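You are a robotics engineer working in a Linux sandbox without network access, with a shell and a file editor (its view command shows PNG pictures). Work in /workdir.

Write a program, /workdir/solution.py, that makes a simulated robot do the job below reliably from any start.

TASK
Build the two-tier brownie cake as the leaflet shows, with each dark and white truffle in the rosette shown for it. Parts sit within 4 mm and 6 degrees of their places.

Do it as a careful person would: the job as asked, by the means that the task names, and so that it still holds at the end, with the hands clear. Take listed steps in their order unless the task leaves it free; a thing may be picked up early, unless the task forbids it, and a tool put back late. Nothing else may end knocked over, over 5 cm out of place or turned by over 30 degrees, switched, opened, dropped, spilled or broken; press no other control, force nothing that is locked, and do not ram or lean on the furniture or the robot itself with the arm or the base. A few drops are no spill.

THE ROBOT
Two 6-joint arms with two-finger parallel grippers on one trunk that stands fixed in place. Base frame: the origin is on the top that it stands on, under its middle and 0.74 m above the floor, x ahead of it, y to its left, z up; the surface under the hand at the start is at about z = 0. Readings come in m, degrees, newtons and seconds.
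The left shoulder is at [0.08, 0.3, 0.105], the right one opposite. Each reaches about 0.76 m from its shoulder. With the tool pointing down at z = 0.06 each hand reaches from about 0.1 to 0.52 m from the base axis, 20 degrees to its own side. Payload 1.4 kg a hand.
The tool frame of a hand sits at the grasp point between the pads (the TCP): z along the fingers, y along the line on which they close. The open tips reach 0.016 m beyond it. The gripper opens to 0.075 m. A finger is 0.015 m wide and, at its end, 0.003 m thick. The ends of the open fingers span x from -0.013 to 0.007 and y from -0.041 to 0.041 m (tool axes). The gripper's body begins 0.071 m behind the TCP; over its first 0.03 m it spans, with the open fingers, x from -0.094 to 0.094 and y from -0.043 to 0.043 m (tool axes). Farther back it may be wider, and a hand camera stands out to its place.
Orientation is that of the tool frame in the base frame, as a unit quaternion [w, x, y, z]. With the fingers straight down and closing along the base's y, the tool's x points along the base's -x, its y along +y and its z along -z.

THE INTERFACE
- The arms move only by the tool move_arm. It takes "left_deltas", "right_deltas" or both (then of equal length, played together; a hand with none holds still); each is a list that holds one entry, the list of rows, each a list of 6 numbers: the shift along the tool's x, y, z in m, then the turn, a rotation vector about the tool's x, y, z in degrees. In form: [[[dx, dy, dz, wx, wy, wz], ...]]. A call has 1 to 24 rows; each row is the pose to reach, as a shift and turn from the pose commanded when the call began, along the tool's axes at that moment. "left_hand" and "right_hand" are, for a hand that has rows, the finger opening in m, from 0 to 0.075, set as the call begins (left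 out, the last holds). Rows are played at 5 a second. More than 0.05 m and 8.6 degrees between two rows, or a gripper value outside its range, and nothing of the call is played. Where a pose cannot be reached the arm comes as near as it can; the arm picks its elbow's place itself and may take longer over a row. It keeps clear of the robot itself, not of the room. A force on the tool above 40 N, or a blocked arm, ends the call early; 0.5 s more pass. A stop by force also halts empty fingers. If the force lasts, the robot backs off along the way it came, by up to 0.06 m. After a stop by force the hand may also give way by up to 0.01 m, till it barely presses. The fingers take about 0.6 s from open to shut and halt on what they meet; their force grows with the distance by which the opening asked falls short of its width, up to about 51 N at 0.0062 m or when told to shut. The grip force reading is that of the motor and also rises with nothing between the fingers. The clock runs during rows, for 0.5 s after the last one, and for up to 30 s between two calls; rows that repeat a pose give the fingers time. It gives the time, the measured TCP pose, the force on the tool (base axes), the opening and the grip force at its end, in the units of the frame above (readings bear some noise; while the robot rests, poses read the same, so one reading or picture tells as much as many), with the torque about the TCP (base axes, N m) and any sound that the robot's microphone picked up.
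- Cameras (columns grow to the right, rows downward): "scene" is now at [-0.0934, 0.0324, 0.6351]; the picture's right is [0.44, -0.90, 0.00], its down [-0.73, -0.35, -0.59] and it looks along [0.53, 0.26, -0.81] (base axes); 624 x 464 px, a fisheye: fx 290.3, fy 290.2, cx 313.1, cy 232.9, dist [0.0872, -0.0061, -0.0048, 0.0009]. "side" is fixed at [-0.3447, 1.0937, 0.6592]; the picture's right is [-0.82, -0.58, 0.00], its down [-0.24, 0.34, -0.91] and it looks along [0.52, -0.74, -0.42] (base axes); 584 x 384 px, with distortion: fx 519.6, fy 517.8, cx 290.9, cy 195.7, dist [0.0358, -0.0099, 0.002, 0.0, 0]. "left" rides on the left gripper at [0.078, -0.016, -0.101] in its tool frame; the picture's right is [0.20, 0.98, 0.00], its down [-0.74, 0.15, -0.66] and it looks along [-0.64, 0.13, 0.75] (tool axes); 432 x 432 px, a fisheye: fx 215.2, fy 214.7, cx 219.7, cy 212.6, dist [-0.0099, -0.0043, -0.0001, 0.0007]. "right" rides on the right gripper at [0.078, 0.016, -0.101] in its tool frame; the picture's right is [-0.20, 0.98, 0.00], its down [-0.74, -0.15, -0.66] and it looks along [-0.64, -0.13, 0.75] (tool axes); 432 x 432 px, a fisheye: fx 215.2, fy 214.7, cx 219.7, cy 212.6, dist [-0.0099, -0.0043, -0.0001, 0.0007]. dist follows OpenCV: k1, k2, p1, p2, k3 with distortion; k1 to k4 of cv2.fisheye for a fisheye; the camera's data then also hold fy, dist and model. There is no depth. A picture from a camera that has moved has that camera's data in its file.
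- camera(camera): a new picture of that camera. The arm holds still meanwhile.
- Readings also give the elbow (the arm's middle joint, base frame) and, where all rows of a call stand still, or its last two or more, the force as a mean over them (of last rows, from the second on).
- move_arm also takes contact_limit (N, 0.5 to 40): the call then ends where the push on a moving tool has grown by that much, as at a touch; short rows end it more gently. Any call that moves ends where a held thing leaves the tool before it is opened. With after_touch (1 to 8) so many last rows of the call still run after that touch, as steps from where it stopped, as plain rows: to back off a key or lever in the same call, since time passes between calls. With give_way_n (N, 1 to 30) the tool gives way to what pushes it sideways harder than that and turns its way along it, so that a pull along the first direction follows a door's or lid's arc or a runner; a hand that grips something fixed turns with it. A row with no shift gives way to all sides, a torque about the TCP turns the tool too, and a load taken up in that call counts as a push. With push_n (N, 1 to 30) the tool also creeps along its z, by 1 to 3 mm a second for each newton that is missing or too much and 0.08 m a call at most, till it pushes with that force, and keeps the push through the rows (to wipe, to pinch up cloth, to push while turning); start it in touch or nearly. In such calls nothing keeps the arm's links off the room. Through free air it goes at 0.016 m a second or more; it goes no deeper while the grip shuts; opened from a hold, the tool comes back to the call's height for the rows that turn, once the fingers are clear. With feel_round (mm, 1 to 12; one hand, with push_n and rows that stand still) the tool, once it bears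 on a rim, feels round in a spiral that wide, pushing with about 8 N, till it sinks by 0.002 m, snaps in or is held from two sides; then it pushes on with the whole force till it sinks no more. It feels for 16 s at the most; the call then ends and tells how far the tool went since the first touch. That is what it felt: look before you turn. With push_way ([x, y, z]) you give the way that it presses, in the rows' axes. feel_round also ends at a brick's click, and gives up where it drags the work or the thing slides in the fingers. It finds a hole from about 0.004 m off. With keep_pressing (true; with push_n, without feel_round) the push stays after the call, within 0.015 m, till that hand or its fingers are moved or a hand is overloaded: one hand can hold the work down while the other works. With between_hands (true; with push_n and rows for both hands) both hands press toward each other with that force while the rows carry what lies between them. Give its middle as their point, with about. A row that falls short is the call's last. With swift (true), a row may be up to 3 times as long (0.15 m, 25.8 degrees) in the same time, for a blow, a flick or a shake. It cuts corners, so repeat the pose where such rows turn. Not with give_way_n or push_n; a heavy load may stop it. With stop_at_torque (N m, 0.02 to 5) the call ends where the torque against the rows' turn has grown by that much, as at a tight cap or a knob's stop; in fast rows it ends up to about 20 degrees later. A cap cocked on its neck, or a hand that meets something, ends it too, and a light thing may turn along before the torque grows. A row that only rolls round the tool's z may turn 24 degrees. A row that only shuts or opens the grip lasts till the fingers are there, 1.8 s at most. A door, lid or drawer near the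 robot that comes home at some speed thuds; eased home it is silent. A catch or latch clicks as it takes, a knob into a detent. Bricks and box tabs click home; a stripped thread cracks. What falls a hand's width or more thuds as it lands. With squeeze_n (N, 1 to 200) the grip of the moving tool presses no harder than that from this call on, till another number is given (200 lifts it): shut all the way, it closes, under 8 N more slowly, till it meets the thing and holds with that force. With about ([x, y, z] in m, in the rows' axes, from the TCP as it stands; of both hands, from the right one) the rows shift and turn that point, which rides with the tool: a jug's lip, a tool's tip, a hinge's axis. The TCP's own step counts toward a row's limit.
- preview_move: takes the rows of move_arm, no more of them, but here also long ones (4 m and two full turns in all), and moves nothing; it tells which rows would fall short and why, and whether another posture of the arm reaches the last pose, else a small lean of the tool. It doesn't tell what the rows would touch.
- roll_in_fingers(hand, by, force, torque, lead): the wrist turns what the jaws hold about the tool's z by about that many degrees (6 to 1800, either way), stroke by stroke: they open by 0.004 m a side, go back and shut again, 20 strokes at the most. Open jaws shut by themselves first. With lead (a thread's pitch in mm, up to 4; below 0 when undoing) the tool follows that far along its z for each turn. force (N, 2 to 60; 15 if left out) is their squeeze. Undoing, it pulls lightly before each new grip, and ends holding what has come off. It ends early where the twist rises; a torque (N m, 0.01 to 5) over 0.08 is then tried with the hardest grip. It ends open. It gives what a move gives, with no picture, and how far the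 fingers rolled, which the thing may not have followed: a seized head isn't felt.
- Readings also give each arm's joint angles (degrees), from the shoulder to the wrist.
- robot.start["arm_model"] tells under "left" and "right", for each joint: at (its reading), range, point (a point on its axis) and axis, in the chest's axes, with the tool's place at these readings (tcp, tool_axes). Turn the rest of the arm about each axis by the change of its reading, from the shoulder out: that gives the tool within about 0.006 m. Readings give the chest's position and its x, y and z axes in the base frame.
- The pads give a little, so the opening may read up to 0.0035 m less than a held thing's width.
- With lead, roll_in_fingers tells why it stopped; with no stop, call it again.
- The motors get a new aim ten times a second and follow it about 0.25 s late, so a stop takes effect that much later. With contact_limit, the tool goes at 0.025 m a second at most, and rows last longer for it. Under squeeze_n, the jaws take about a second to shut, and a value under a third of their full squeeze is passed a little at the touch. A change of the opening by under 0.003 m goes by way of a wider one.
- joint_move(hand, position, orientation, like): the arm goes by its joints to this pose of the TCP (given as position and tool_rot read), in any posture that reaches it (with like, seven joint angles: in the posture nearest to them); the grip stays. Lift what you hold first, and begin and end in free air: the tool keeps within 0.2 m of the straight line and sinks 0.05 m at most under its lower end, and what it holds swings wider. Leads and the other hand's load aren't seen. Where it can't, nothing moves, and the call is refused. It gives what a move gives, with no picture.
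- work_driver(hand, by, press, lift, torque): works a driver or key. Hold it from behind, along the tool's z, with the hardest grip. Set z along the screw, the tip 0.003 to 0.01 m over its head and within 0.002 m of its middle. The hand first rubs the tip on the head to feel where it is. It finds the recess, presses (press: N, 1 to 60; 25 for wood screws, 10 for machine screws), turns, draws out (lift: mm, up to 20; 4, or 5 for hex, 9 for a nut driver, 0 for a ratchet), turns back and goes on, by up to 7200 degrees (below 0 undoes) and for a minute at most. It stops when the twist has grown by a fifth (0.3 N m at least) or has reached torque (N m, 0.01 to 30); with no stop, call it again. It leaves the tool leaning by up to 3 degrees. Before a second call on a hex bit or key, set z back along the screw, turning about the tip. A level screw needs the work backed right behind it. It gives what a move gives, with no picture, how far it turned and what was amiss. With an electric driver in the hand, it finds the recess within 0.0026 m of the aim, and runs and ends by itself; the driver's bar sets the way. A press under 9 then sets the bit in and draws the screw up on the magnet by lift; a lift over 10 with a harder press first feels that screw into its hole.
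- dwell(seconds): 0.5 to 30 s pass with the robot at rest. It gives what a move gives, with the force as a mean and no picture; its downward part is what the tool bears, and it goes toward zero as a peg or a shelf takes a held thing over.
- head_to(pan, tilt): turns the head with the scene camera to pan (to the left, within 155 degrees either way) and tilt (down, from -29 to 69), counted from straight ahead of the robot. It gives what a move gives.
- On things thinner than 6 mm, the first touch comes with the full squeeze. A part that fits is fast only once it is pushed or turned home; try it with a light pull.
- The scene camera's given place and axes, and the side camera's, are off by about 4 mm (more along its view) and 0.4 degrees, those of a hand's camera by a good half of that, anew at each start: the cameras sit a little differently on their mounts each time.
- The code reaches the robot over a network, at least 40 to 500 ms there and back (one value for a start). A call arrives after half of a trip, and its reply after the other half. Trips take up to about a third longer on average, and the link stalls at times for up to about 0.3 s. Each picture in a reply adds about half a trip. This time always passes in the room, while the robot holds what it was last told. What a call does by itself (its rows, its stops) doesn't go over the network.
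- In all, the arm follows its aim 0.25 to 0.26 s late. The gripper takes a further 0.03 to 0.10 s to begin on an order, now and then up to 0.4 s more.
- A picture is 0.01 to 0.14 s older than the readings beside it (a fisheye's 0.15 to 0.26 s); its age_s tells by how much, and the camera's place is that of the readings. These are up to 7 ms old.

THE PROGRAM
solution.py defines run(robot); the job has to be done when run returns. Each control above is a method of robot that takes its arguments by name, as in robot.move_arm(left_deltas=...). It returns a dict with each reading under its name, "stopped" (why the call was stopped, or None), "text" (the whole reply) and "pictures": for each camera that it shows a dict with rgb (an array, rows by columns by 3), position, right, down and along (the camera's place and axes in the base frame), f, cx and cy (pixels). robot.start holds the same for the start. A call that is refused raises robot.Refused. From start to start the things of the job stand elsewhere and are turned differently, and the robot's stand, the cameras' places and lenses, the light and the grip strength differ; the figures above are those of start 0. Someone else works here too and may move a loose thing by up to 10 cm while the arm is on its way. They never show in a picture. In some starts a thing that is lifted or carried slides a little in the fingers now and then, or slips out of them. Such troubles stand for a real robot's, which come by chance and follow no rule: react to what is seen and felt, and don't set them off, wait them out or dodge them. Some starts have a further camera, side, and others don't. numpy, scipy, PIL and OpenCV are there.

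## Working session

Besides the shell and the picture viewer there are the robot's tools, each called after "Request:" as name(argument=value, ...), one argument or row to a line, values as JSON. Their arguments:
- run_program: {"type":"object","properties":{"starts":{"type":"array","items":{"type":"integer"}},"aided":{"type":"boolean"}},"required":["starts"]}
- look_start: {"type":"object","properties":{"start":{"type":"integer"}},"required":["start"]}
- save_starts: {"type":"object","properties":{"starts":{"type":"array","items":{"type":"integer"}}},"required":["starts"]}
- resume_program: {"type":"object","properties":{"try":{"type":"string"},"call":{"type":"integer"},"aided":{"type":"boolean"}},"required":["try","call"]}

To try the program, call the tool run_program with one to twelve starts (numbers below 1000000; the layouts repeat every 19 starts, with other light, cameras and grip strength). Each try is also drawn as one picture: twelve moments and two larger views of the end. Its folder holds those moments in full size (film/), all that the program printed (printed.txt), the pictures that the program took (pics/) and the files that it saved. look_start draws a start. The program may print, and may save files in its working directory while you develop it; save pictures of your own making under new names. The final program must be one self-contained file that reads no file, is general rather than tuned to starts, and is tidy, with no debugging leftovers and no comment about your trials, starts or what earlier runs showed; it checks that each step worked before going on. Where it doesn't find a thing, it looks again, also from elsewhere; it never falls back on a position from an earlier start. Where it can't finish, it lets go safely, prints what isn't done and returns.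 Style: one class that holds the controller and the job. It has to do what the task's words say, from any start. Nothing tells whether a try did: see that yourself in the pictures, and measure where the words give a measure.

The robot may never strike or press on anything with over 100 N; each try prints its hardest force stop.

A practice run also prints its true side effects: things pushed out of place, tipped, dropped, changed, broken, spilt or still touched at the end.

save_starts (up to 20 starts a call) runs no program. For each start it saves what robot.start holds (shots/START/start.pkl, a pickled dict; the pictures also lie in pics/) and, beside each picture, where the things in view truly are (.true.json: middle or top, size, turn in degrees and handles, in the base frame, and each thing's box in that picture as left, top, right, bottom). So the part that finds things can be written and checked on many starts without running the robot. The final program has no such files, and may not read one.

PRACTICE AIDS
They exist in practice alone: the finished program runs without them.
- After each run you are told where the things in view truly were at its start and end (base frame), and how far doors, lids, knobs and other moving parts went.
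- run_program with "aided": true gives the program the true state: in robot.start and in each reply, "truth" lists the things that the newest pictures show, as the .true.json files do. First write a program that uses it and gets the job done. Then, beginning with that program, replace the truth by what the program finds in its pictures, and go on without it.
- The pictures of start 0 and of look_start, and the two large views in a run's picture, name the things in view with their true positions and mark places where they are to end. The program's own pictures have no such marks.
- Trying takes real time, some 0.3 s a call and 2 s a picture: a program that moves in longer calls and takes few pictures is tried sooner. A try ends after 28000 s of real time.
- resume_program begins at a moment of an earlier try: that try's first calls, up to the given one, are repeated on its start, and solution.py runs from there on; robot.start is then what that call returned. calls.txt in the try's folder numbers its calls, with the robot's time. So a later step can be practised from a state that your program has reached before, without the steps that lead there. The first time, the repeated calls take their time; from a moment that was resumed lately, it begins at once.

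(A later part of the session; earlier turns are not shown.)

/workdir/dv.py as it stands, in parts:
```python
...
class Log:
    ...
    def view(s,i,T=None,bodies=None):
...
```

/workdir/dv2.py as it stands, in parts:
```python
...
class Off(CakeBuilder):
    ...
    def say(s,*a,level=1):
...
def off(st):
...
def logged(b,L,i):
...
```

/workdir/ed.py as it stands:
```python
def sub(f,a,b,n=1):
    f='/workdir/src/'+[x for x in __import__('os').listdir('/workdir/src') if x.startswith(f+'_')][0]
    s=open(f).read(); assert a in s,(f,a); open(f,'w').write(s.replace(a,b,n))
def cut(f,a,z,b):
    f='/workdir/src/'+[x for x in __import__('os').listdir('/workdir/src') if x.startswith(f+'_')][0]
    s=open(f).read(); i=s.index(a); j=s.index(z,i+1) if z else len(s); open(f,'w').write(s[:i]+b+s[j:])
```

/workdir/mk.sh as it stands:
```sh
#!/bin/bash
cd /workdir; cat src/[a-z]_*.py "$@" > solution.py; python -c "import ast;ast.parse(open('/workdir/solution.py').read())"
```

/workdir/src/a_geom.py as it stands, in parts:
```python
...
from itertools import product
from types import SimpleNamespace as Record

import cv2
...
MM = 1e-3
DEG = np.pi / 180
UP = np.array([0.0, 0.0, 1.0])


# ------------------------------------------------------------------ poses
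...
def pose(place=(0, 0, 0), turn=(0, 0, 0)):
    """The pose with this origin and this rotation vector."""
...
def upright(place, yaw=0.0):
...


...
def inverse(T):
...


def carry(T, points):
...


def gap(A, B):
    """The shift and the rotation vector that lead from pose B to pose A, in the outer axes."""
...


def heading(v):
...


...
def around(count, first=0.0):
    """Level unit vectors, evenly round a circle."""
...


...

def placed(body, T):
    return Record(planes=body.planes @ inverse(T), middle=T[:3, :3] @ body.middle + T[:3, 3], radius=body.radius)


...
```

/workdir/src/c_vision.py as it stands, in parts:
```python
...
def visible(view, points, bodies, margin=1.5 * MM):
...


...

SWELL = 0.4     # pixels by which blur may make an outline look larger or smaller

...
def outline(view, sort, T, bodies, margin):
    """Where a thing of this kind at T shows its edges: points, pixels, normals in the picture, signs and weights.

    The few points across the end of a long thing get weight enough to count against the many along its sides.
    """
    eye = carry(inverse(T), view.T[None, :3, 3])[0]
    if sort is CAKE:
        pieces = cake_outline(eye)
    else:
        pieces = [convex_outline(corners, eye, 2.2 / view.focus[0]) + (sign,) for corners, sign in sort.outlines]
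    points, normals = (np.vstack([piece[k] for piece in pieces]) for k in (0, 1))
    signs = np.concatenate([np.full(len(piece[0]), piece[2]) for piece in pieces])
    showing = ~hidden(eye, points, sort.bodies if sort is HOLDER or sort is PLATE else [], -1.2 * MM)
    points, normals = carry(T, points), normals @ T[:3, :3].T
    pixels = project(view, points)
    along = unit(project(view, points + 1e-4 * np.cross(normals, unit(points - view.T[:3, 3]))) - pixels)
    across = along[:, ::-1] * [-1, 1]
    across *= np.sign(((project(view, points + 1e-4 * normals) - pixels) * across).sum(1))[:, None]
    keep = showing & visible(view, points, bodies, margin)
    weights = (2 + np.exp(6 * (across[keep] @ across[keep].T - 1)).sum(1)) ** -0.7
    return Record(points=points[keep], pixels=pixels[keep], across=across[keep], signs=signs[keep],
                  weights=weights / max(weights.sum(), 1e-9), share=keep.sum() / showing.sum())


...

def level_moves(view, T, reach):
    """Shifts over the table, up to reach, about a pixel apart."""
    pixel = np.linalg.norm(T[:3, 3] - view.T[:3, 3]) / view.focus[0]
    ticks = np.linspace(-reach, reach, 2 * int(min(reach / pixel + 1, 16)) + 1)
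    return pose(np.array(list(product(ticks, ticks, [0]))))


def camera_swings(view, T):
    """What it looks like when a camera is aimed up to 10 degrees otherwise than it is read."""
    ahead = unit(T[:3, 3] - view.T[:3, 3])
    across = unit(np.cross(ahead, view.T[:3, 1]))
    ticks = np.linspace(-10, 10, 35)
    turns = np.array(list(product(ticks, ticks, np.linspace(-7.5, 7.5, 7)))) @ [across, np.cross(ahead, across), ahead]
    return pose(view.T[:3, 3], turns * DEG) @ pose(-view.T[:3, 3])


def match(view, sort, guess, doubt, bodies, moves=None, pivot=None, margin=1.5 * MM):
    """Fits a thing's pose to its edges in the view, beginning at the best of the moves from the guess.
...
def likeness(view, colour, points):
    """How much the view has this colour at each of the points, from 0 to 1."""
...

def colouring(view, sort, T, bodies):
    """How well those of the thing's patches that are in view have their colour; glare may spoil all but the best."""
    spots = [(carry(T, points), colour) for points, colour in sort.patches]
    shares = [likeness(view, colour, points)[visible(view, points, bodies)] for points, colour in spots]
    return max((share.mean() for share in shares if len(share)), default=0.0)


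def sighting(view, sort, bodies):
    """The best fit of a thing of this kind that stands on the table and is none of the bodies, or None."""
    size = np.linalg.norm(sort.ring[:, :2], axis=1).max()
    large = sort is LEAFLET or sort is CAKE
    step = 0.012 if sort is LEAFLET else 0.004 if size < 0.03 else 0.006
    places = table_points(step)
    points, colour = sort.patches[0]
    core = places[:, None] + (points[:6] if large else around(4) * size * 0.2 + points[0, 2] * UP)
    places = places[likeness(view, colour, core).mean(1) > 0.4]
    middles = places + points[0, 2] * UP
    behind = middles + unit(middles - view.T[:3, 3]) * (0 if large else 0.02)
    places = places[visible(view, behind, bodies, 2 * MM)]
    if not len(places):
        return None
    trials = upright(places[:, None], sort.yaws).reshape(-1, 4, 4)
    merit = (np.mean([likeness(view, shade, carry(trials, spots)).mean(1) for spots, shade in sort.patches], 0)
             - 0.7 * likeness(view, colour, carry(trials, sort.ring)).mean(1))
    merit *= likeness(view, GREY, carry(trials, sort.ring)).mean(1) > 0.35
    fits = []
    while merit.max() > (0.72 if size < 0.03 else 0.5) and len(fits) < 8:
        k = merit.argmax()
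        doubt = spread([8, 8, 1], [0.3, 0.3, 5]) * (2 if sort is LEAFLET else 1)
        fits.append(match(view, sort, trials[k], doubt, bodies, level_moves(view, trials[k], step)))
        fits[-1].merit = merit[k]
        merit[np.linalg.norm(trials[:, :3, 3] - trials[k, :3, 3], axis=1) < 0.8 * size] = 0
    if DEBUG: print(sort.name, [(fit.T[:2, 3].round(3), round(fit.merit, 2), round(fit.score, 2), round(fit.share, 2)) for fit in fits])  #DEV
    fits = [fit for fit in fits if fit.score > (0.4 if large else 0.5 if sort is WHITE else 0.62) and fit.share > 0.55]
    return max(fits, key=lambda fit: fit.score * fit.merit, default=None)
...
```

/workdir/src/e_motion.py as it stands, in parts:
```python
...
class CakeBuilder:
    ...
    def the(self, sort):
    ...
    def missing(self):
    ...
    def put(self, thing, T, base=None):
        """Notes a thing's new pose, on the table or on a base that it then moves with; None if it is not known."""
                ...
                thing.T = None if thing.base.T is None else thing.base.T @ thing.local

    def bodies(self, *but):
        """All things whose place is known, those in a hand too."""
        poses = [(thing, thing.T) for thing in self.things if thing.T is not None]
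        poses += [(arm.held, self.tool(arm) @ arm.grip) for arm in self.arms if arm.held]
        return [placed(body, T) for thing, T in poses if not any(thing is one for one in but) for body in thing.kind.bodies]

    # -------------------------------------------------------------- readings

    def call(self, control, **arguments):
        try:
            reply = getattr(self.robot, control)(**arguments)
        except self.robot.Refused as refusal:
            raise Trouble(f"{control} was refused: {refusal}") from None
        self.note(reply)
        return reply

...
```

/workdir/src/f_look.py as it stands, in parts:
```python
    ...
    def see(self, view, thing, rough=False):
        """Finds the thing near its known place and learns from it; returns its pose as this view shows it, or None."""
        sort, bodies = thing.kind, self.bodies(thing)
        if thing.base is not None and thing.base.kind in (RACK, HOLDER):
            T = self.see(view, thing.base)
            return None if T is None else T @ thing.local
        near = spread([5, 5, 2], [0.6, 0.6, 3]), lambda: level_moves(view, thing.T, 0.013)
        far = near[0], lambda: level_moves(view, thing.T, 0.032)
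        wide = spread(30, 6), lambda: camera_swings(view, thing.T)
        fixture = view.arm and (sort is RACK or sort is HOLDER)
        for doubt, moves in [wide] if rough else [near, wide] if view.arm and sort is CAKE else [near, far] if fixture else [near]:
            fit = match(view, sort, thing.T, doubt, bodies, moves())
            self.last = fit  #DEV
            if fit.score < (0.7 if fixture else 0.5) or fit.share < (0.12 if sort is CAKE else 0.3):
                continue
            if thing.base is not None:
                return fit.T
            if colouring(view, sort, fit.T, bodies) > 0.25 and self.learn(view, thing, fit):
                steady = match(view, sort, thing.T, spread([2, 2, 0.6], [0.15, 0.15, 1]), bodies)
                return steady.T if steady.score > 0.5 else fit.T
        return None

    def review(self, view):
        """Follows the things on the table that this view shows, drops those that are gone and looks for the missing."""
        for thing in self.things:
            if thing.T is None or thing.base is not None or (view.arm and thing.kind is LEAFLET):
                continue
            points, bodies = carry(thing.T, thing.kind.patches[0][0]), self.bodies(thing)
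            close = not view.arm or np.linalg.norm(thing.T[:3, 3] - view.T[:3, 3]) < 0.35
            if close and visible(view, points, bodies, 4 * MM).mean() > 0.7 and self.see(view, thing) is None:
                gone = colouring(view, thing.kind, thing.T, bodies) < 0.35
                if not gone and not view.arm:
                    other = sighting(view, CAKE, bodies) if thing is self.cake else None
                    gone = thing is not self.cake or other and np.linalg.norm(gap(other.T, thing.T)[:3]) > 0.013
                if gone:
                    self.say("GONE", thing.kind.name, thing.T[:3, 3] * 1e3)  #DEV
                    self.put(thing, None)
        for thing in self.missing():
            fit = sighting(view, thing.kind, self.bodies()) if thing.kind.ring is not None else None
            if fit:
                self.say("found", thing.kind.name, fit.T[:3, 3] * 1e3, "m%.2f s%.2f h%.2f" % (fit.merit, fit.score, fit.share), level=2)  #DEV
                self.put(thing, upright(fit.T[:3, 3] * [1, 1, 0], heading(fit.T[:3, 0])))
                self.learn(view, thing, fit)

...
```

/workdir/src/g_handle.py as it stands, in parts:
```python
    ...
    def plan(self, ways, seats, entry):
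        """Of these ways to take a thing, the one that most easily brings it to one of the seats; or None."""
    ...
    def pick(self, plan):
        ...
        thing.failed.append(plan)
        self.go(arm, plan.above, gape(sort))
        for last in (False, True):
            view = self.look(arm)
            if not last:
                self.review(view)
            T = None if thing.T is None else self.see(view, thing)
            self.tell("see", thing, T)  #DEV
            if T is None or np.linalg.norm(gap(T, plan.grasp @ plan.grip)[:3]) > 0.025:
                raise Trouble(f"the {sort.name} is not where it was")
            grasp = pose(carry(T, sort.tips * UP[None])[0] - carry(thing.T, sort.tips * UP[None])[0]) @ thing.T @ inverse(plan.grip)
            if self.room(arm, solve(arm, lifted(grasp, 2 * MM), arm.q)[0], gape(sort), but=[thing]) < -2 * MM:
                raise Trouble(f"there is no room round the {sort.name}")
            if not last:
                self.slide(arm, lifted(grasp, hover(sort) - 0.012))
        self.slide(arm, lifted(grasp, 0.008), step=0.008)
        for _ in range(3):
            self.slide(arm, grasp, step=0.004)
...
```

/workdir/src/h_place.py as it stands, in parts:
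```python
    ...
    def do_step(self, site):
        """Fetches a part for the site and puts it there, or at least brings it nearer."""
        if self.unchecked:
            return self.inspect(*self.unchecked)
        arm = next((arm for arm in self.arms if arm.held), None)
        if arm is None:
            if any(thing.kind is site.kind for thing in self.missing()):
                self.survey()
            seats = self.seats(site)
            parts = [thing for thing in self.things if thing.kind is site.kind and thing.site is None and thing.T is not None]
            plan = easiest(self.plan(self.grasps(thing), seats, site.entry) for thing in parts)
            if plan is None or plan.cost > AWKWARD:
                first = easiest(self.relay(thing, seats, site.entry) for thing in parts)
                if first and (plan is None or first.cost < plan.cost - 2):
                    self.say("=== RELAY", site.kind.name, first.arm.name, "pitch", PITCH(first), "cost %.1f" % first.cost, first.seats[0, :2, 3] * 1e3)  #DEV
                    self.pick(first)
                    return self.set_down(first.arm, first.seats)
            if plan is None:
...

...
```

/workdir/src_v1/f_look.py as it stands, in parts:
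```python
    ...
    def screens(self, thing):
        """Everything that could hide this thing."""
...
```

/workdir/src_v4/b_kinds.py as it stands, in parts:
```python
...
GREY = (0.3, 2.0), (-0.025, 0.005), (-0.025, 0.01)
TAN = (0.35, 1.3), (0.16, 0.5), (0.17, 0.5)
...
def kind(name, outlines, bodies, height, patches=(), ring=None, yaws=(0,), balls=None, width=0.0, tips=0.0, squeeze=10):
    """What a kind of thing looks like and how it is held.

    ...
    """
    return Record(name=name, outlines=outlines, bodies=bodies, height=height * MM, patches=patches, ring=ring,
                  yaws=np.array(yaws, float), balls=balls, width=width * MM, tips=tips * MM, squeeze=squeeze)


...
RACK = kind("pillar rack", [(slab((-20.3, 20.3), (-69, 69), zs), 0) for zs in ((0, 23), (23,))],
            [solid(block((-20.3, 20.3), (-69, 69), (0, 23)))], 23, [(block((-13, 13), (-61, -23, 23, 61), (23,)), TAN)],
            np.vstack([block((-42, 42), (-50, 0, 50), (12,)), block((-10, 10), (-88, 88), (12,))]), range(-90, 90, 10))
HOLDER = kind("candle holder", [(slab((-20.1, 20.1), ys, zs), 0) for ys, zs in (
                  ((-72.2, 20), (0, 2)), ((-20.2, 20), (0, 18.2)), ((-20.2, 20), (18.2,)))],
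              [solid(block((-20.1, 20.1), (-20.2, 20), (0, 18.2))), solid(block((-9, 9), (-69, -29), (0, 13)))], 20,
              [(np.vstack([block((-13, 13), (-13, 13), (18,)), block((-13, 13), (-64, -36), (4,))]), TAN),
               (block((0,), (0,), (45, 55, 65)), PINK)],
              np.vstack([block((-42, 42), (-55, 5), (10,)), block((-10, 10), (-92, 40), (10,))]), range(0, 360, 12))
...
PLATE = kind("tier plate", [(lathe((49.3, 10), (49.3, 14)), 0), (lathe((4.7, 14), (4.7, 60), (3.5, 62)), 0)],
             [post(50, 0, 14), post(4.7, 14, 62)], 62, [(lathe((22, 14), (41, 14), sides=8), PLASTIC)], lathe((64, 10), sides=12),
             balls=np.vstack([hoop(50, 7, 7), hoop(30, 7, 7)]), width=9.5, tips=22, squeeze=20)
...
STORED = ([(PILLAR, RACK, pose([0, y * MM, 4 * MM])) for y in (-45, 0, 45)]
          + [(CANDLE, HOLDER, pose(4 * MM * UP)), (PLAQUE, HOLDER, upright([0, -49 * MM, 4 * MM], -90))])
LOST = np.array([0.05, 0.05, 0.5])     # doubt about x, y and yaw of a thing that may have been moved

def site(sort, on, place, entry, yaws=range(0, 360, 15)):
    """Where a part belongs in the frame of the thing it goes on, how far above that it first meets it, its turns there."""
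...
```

View /workdir/v/m.png

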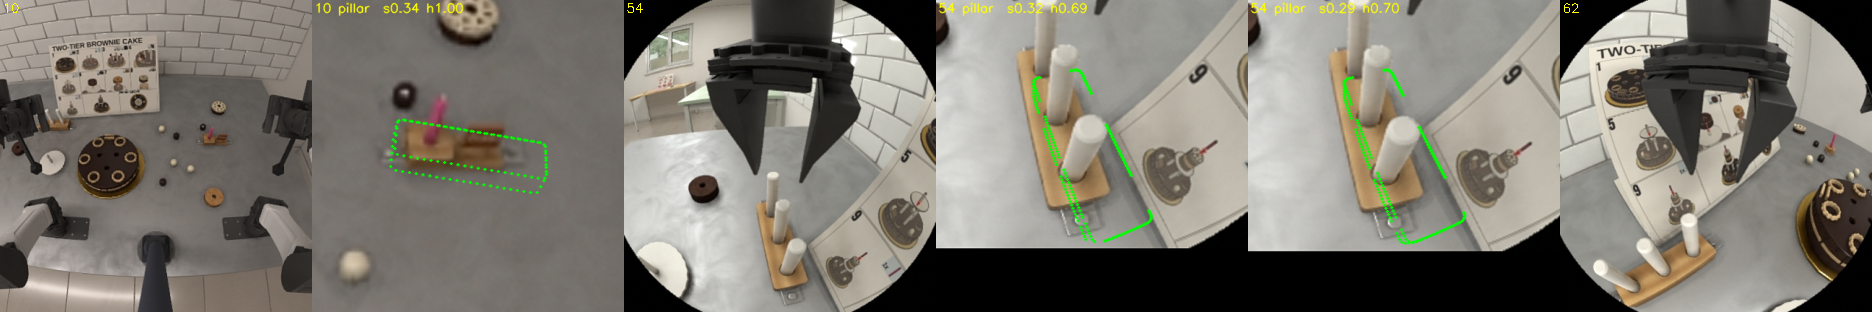

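```bash
cd /workdir && cat > p1.py <<'E'
from ed import *
sub('a','''def placed(body, T):
    return Record(planes=body.planes @ inverse(T), middle''','''def placed(body, T, swell=0.0):
    return Record(planes=body.planes @ inverse(T) - [0, 0, 0, swell], middle''')
sub('b','''                  yaws=np.array(yaws, float), balls''','''                  screens=[], yaws=np.array(yaws, float), balls''')
sub('b','''LOST = np.array(''','''# Screens are what may hide a thing's own outline: its other parts, and what is stored in it.
PLATE.screens, HOLDER.screens = ([placed(body, pose(), -1.2 * MM) for body in sort.bodies] for sort in (PLATE, HOLDER))
for part, store, seat in STORED:
    store.screens += [placed(body, seat, 1.5 * MM) for body in part.bodies]
LOST = np.array(''')
sub('c','sort.bodies if sort is HOLDER or sort is PLATE else [], -1.2 * MM)','sort.screens, 0)')
sub('c','''    spots = [(carry(T, points), colour) for points, colour in sort.patches]
''','''    spots = [(carry(T, points), colour) for points, colour in sort.patches]
''')
sub('e','''    # -------------------------------------------------------------- readings
''','''    def around_it(self, thing):
        """The bodies that may hide a thing, apart from its own screens."""
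        return self.bodies(thing, *[part for part in self.things if part.base is thing and thing.kind in (RACK, HOLDER)])

    # -------------------------------------------------------------- readings
''')
sub('f','sort, bodies = thing.kind, self.bodies(thing)\n        if thing.base is not None and','sort, bodies = thing.kind, self.around_it(thing)\n        if thing.base is not None and')
cut('f','            points, bodies = carry(thing.T, thing.kind.patches','                    self.say("GONE"','''            points, bodies = carry(thing.T, thing.kind.patches[0][0]), self.around_it(thing)
            close = not view.arm or np.linalg.norm(thing.T[:3, 3] - view.T[:3, 3]) < 0.35
            if close and visible(view, points, bodies, 4 * MM).mean() > 0.7 and self.see(view, thing) is None:
                gone = colouring(view, thing.kind, thing.T, bodies) < 0.35 or not (view.arm or thing is self.cake)
                other = None if gone else sighting(view, thing.kind, bodies)
                if gone or other and np.linalg.norm(gap(other.T, thing.T)[:3]) > 0.013:
''')
sub('g','''            if T is None or np.linalg.norm(gap(T, plan.grasp @ plan.grip)[:3]) > 0.025:
''','''            if T is None and thing.T is not None and (thing.base is None or thing.base.kind in (RACK, HOLDER)):
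                self.put(thing.base or thing, None)
                self.review(view)
            if T is None or np.linalg.norm(gap(T, plan.grasp @ plan.grip)[:3]) > 0.025:
''')
sub('h','''if any(thing.kind is site.kind for thing in self.missing()):''','''if any(thing.kind is site.kind and thing.T is None for thing in self.things):''')
E
python p1.py && cat > t53.py <<'E'
from dv2 import *
import time
np.set_printoptions(linewidth=220,suppress=True,precision=1)
L=Log(21,110); print([t for t in L.views[54]['things'] if 'rack' in t[0]][0][1][:3,3]*1e3)
for i in (54,62,70,78,86,94):
    i=min(L.views,key=lambda j:abs(j-i)+100*(L.views[j]['arm'] is None))
    b=off(110%19); d=L.views[i]
    for t,x in zip(b.things,d['things']): t.T=x[1]
    for a in b.arms: a.calibrated=True
    v=logged(b,L,i); b.doubt*=1e-2; b.level=2
    t0=time.time(); b.review(v); r=b.the(RACK); print(i,'review',r.T[:3,3]*1e3 if r.T is not None else None,time.time()-t0)
    if r.T is not None:
        T=b.see(v,r); print('  see',T is not None,b.last.score,b.last.share)
    b.put(r,None); b.review(v)
E
python t53.py; cat t17.py
```

```text
[458.3 382.4   0. ]
found brownie layer [337.8 548.   -0.4] m1.00 s0.96 h1.00
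54 review [458.3 382.4   0. ] 0.21564292907714844
  see False 0.3382356117603245 0.9622641509433962
GONE pillar rack [459.2 381.3   0. ]
found pillar rack [456.6 418.8   0.2] m0.90 s1.00 h0.90
62 review [456.2 418.7   0. ] 0.3144094944000244
  see True 1.0000000000000002 0.8995433789954338
GONE pillar rack [459.8 380.5   0. ]
found pillar rack [456.8 420.4   0.8] m0.88 s0.99 h1.00
70 review [456.7 420.1   0. ] 0.23191022872924805
  see True 0.9844397936117899 1.0
found pillar rack [456.6 419.8   0.4] m0.88 s0.99 h1.00
GONE pillar rack [460.1 380.2   0. ]
found pillar rack [457.2 419.7   1. ] m0.88 s1.00 h1.00
78 review [457.  419.4   0. ] 0.30493927001953125
  see True 1.0 1.0
found pillar rack [456.8 419.2   0.5] m0.89 s1.00 h1.00
GONE pillar rack [460.4 379.9   0. ]
found pillar rack [457.3 406.8   0.1] m0.58 s0.70 h1.00
86 review [457.  406.8   0. ] 0.3032875061035156
  see True 0.9957050056132465 1.0
found pillar rack [456.8 406.8   0. ] m0.58 s0.71 h1.00
GONE pillar rack [460.1 380.    0. ]
found pillar rack [458.8 419.    0.3] m1.00 s1.00 h1.00
94 review [458.8 419.    0. ] 0.19437432289123535
  see True 1.0 1.0
found pillar rack [458.8 419.    0.2] m1.00 s1.00 h1.00
from dv2 import *
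import time,sys
ims=[]
for st in map(int,sys.argv[1:]):
    b=off(st); b.level=2 if len(sys.argv)<4 else 1; t0=time.time(); v=b.look(); b.review(v); print(st,report(b,truths(st)),'%.1fs'%(time.time()-t0)); ims.append(draw(b,v))
save('m',grid(ims[:4],2))
```

```bash
cd /workdir && cat > t54.py <<'E'
from dv2 import *
import dv
np.set_printoptions(linewidth=220,suppress=True,precision=2)
L=Log(21,110)
for i in (54,86):
    b=off(110%19); d=L.views[i]
    for t,x in zip(b.things,d['things']): t.T=x[1]
    for a in b.arms: a.calibrated=True
    v=logged(b,L,i); r=b.the(RACK); y=heading(r.T[:3,0]); b.put(r,None); dv.DEBUG=1
    sighting(v,RACK,b.bodies())
    T=upright([.457,.419,0],0)
    print(y,likeness(v,TAN,carry(T,RACK.patches[0][0])),likeness(v,TAN,carry(T,RACK.ring)),likeness(v,GREY,carry(T,RACK.ring)))
    print(likeness(v,TAN,carry(T,around(4)*.09*.2+.023*UP)))
E
python t54.py
```

```text
pillar rack [(array([0.45, 0.42]), np.float64(0.75), np.float64(0.27), np.float64(1.0))]
5.753119940377077 [1.   1.   1.   1.   1.   0.   0.02 0.  ] [0.   0.   0.   0.   0.   0.   0.   0.   0.   0.03] [0.92 0.76 0.99 0.   0.87 0.94 0.6  1.   0.71 0.  ]
[1. 0. 1. 1.]
pillar rack [(array([0.46, 0.41]), np.float64(0.58), np.float64(0.7), np.float64(1.0))]
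5.399385545816988 [1.   1.   1.   1.   1.   0.96 0.01 0.  ] [0.   0.   0.   0.   0.   0.   0.   0.63 0.   0.  ] [0.99 1.   1.   0.   0.66 0.86 0.   0.   0.05 0.  ]
[0.26 0.01 1.   0.01]
```

```bash
cd /workdir && cat > p1.py <<'E'
from ed import *
cut('c','def level_moves(','def camera_swings','''def level_moves(view, T, reach, yaws=(0,)):
    """Shifts over the table, up to reach and about a pixel apart, each with these turns about the thing's foot."""
    pixel = np.linalg.norm(T[:3, 3] - view.T[:3, 3]) / view.focus[0]
    ticks = np.linspace(-reach, reach, 2 * int(min(reach / pixel + 1, 16)) + 1)
    places = T[:3, 3] + np.array(list(product(ticks, ticks, [0])))
    return upright(places[:, None], np.array(yaws, float)).reshape(-1, 4, 4) @ pose(-T[:3, 3])


''')
sub('c','''        fits.append(match(view, sort, trials[k], doubt, bodies, level_moves(view, trials[k], step)))
''','''        moves = level_moves(view, trials[k], *((0.018, TWISTS) if sort in FIXTURES else (step,)))
        fits.append(match(view, sort, trials[k], doubt, bodies, moves))
''')
sub('c','SWELL = 0.4 ','TWISTS = (-6, -3, 0, 3, 6)\nSWELL = 0.4 ')
sub('b','''# Screens are''','''FIXTURES = RACK, HOLDER
# Screens are''')
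sub('f','level_moves(view, thing.T, 0.032)','level_moves(view, thing.T, 0.04, TWISTS)')
sub('f','view.arm and (sort is RACK or sort is HOLDER)','view.arm and sort in FIXTURES')
sub('f','in (RACK, HOLDER)','in FIXTURES')
sub('e','in (RACK, HOLDER)','in FIXTURES')
sub('g','in (RACK, HOLDER)','in FIXTURES')
sub('a','from types import SimpleNamespace as Record\n','')
sub('a','''UP = np.array([0.0, 0.0, 1.0])
''','''UP = np.array([0.0, 0.0, 1.0])
Record = SimpleNamespace
''')
E
python - <<'E'
s=open('/workdir/p1.py').read(); s=s[:s.index("sub('a','from types")]; open('/workdir/p1.py','w').write(s)
E
python p1.py && python t53.py
```

```text
[458.3 382.4   0. ]
found brownie layer [337.8 548.1  -0.4] m1.00 s0.96 h1.00
54 review [455.7 420.7   0. ] 0.3300182819366455
  see True 0.9046840272241498 1.0
found pillar rack [455.7 420.7  -0.1] m0.75 s0.90 h1.00
62 review [455.9 418.6   0. ] 0.1758732795715332
  see True 0.9999999999999999 0.8995433789954338
found pillar rack [455.7 418.6   0.1] m0.88 s1.00 h0.90
70 review [456.5 419.9   0. ] 0.1639268398284912
  see True 0.9922190997763041 1.0
found pillar rack [456.5 419.7   0.4] m0.88 s0.99 h1.00
78 review [456.9 419.2   0. ] 0.16938376426696777
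  see True 0.9999999999999999 1.0
found pillar rack [456.8 419.1   0.5] m0.89 s1.00 h1.00
86 review [456.8 421.1   0. ] 0.2464306354522705
  see True 0.9957181672110085 1.0
found pillar rack [456.8 421.7  -0.1] m0.58 s1.00 h1.00
94 review [458.8 418.8   0. ] 0.2416384220123291
  see True 1.0 1.0
found pillar rack [458.9 418.9   0.2] m1.00 s1.00 h1.00
```

```bash
cd /workdir && ls shots | tr '\n' ' '; (python t17.py $(seq 0 18) > o1.txt 2>&1 &); python t17.py $(seq 19 37) > o2.txt 2>&1; sleep 5; cat o1.txt o2.txt; ./sd 21 102 2 | grep -n -B8 -A6 "left the tool" | head -70
```

```text
0 1 10 11 12 13 14 15 16 17 18 19 2 20 21 22 23 24 25 26 27 28 29 3 30 31 32 33 34 35 36 37 38 4 5 6 7 8 9 0  8 -pilla -tier  -coffe 10 -brown 10 10 10 10 10 9 - - - 10 10 1.8s
1  -leafl 4 8 6 2 -brown 4 3 6 3 3 2 7 7 8 4 4 2.0s
2  -leafl -cake -pilla 4 1 1 4 1 1 0 1 0 -dark  - - - 0 0 1.3s
3  4 4 -coffe 3 -brown 1 3 3 4 3 -dark  6 6 6 2 3 1.8s
4  5 -pilla -tier  3 5 5 5 4 4 4 9 5 - - - 5 4 1.5s
5  6 -pilla -tier  6 7 -brown 9 5 3 7 3 6 - - - 6 6 1.6s
6  8 7 8 7 -brown 5 7 7 8 6 8 8 8 8 7 7 2.0s
7  1 3 4 2 -brown 2 4 1 4 3 2 3 3 3 3 3 1.9s
8  8 -tier  11 10 8 9 11 10 10 11 10 9 9 9 11 12 2.0s
9  2 -candl 4 -coffe -iced  3 3 5 3 4 5 3 2 2 2 - - 1.2s
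10  -leafl 3 -pilla -tier  3 2 2 3 4 4 3 4 3 - - - 4 4 1.7s
11  -leafl 9 -pilla 8 7 7 -brown 10 8 7 8 7 8 - - - 6 7 1.5s
12  9 -tier  11 12 8 9 12 10 12 10 13 10 9 9 12 12 1.7s
13  3 -pilla 2 4 5 -brown 3 2 5 4 3 1 - - - 2 2 1.5s
14  3 4 5 7 7 5 7 6 6 5 6 7 7 7 7 8 1.9s
15  9 -pilla -tier  10 13 -brown 10 12 9 11 10 10 - - - 11 11 2.0s
16  5 5 -coffe 4 -brown 4 5 4 4 -white 4 7 6 6 4 4 1.5s
17  6 -pilla -tier  5 5 -brown 6 5 5 4 4 4 - - - 4 3 1.9s
18  4 -tier  5 6 5 5 4 5 5 4 5 7 7 7 5 5 1.5s
19  5 -pilla -tier  -coffe 3 -brown 1 5 2 3 5 3 - - - 3 3 2.0s
20  2 -pilla -tier  1 0 -brown 2 0 2 1 0 0 - - - 0 0 2.0s
21  -leafl -cake -pilla 10 13 7 13 9 6 6 11 6 14 - - - 10 9 1.6s
22  6 -pilla 8 -coffe 3 -brown 4 3 5 5 5 -dark  - - - 3 3 1.9s
23  2 -pilla -tier  2 2 2 3 2 3 2 3 1 - - - 3 3 1.5s
24  5 -pilla -tier  7 8 -brown 5 6 7 6 6 7 - - - 7 7 1.6s
25  7 4 8 8 -brown 9 5 7 6 8 4 6 5 5 7 7 1.8s
26  5 6 4 5 -brown 7 4 5 4 6 5 6 6 6 5 5 1.5s
27  8 -tier  8 8 -brown 6 9 7 7 7 9 9 10 11 9 9 2.3s
28  2 1 -coffe -iced  0 1 1 2 2 -white 2 1 1 2 1 2 1.8s
29  3 -pilla -tier  2 2 4 3 3 3 3 -white 3 - - - 4 4 1.7s
30  -leafl 5 -pilla 4 6 7 -brown 6 8 8 7 7 -dark  - - - 7 7 1.4s
31  6 -tier  7 8 -brown 8 7 6 8 7 9 8 8 8 8 8 1.9s
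32  4 -pilla 1 3 2 -brown 4 3 5 3 4 2 - - - 2 1 1.5s
33  2 3 2 2 1 1 2 3 1 1 2 2 2 2 2 1 1.7s
34  0 -pilla -tier  2 4 -brown 1 1 0 1 0 2 - - - 3 3 1.4s
35  -leafl 2 4 -coffe 3 -brown 2 3 1 3 -white 3 4 4 4 3 3 1.7s
36  5 -pilla -tier  7 7 -brown 6 8 7 6 8 8 - - - 8 9 1.9s
37  8 -tier  10 12 8 11 10 11 10 10 10 8 7 7 12 13 2.1s
182-[374] sunk [2 -0.6 41.3]
183-[381] seat [2.6 -1.1 -3.5]
184-[386] see tier plate [0.1 -0.2 1.2 0 -0.1 -0.4] s0.87 h0.69 chi -1
185-[386] CHECK brownie layer [0.3 -0.4 -1 -0.3 0.2 0] s0.89 h0.65 
186-[386] === coffee sponge layer left pitch 24.0 cost 3.3
187-[390] see coffee sponge layer [0.5 0.5 -0.3 -0 0.1 -0] s0.93 h1.00 chi 2
188-[392] see coffee sponge layer [0.4 0.6 -0.4 0 0.1 -0.1] s0.93 h1.00 chi 3
189-[394] at grasp [0.5 0 1 -0.2 -0 0]
190:[397] NOTE stopped in row 6 (left hand): the held thing left the tool; the commanded pose is now the measured one []
191:[397] TROUBLE the left arm stopped: stopped in row 6 (left hand): the held thing left the tool; the commanded pose is now the measured one
192-[407] found coffee sponge layer [183.6 -143.2 -0] m1.00 s1.00 h1.00
193-[407] === coffee sponge layer left pitch 24.0 cost 3.6
194-[411] see coffee sponge layer [0.1 -0.1 -0.1 -0.1 0.1 0.1] s0.93 h1.00 chi 1
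195-[413] see coffee sponge layer [-0.2 -0 -0.4 -0.1 0 -0.1] s0.93 h1.00 chi 1
196-[415] at grasp [-0.1 -0.6 0.8 -0.3 -0.1 0]
197:[418] NOTE stopped in row 6 (left hand): the held thing left the tool; the commanded pose is now the measured one []
198:[418] TROUBLE the left arm stopped: stopped in row 6 (left hand): the held thing left the tool; the commanded pose is now the measured one
199-[426] found coffee sponge layer [182.9 -143.8 -0.1] m1.00 s0.99 h1.00
200-[426] === coffee sponge layer left pitch 24.0 cost 3.7
201-[430] see coffee sponge layer [-0 -0 -0.3 -0 0.1 0.1] s0.91 h1.00 chi 1
202-[432] see coffee sponge layer [-0.3 0.2 -0.6 -0.1 0.1 0.2] s0.91 h1.00 chi 3
203-[434] at grasp [0.3 -0.4 1 -0.1 0.1 0.1]
204-[440] load [1.4 -0 0.1 -0.2 -0.4 0] s0.80 h0.84 w57.0 
```

```bash
cd /workdir && cat > t55.py <<'E'
from dv2 import *
np.set_printoptions(linewidth=220,suppress=True,precision=1)
L=Log(21,102)
for n in list(range(394,399))+list(range(415,420))+list(range(434,440)):
    c=L.calls[n-1]; r=c['reply']; print(n,c['control'],r.get('time_s'),r.get('left_grip_width'),r.get('left_grip_force'),c['arms'][0]['tool'][:3,3]*1e3,{k:v for k,v in r.items() if 'sound' in k or 'heard' in k}, len(c['args'].get('left_deltas',[[]])[0]))
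E
python t55.py; grep -l "left the tool" runs/*/said.txt
```

```text
394 move_arm 744.2 0.0733 0.2 [ 178.9 -139.2   23.1] {} 6
395 move_arm 746.2 0.057 13.5 [ 179.  -139.3   23. ] {} 7
396 move_arm 747.5 0.057 13.2 [ 178.8 -139.3   36. ] {} 4
397 move_arm 749.6 0.0358 0.2 [ 178.7 -139.8   57.2] {} 6
398 joint_move 750.4 0.025 0.1 [ 178.7 -139.8   57.2] {} 0
415 move_arm 786.3 0.0744 0.1 [ 180.6 -140.6   22.9] {} 6
416 move_arm 788.7 0.0568 12.7 [ 180.6 -140.6   22.9] {} 7
417 move_arm 790.3 0.0568 12.4 [ 180.  -139.    33.8] {} 5
418 move_arm 792.4 0.0397 0.0 [ 179.8 -138.8   52.7] {} 6
419 joint_move 793.2 0.0277 0.0 [ 179.8 -138.7   52.7] {} 0
434 move_arm 827.2 0.0747 0.0 [ 184.2 -139.8   22.9] {} 5
435 move_arm 829.1 0.057 13.4 [ 184.2 -139.8   22.8] {} 7
436 move_arm 830.5 0.057 13.3 [ 183.9 -139.4   34.4] {} 4
437 move_arm 832.3 0.057 13.8 [ 183.2 -138.    51. ] {} 6
438 move_arm 837.7 0.057 13.5 [304.3 197.3 233.9] {} 24
439 move_arm 839.9 0.057 13.0 [314.2 194.5 208.8] {} 8
runs/017_start57/said.txt
runs/021_start102/said.txt
```

```bash
cd /workdir && grep -h -o "TROUBLE.*" runs/01[5-9]*/said.txt runs/02*/said.txt | cut -c1-70 | sed -E 's/row [0-9]+//g' | sort | uniq -c | sort -rn | head -30; grep -H SLID runs/02*/said.txt | head -20; ./mk.sh dev_base.py && python -c "
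exec(open('solution.py').read()); print('ok')"
```

```text
     20 TROUBLE the left arm stopped:  (: the arm would meet the rob
     17 TROUBLE the left arm cannot reach there
     15 TROUBLE no white truffle can be taken to its place
     12 TROUBLE the plate's sockets could not be seen
     12 TROUBLE the pillar is not where it was
     10 TROUBLE the right arm cannot reach there
      9 TROUBLE no dark truffle can be taken to its place
      8 TROUBLE the white truffle is not where it was
      6 TROUBLE the left arm stopped:  (: the arm would meet the oth
      6 TROUBLE the fingers did not close on the candle
      4 TROUBLE the cake is not where it was
      3 TROUBLE the dark truffle is not where it was
      2 TROUBLE the right arm stopped:  (: the arm would meet the ro
      2 TROUBLE the left arm stopped: stopped in  (left hand): the held t
      2 TROUBLE the fingers did not close on the plaque
      1 TROUBLE the right arm stopped: stopped in  (right hand): the held
      1 TROUBLE the left arm stopped: stopped in  (left hand): the force 
      1 TROUBLE the iced top layer is not where it was
      1 TROUBLE the iced top layer does not come down on the table
      1 TROUBLE the iced top layer cannot be put in place as it was held
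      1 TROUBLE the brownie layer is not where it was
      1 TROUBLE no pillar can be taken to its place
      1 TROUBLE no clear way for the left arm
runs/021_start108/said.txt:1[210 421s] SLID 5.5515005496428875
runs/021_start109/said.txt:1[473 941s] SLID 6.752034690535785
ok
```

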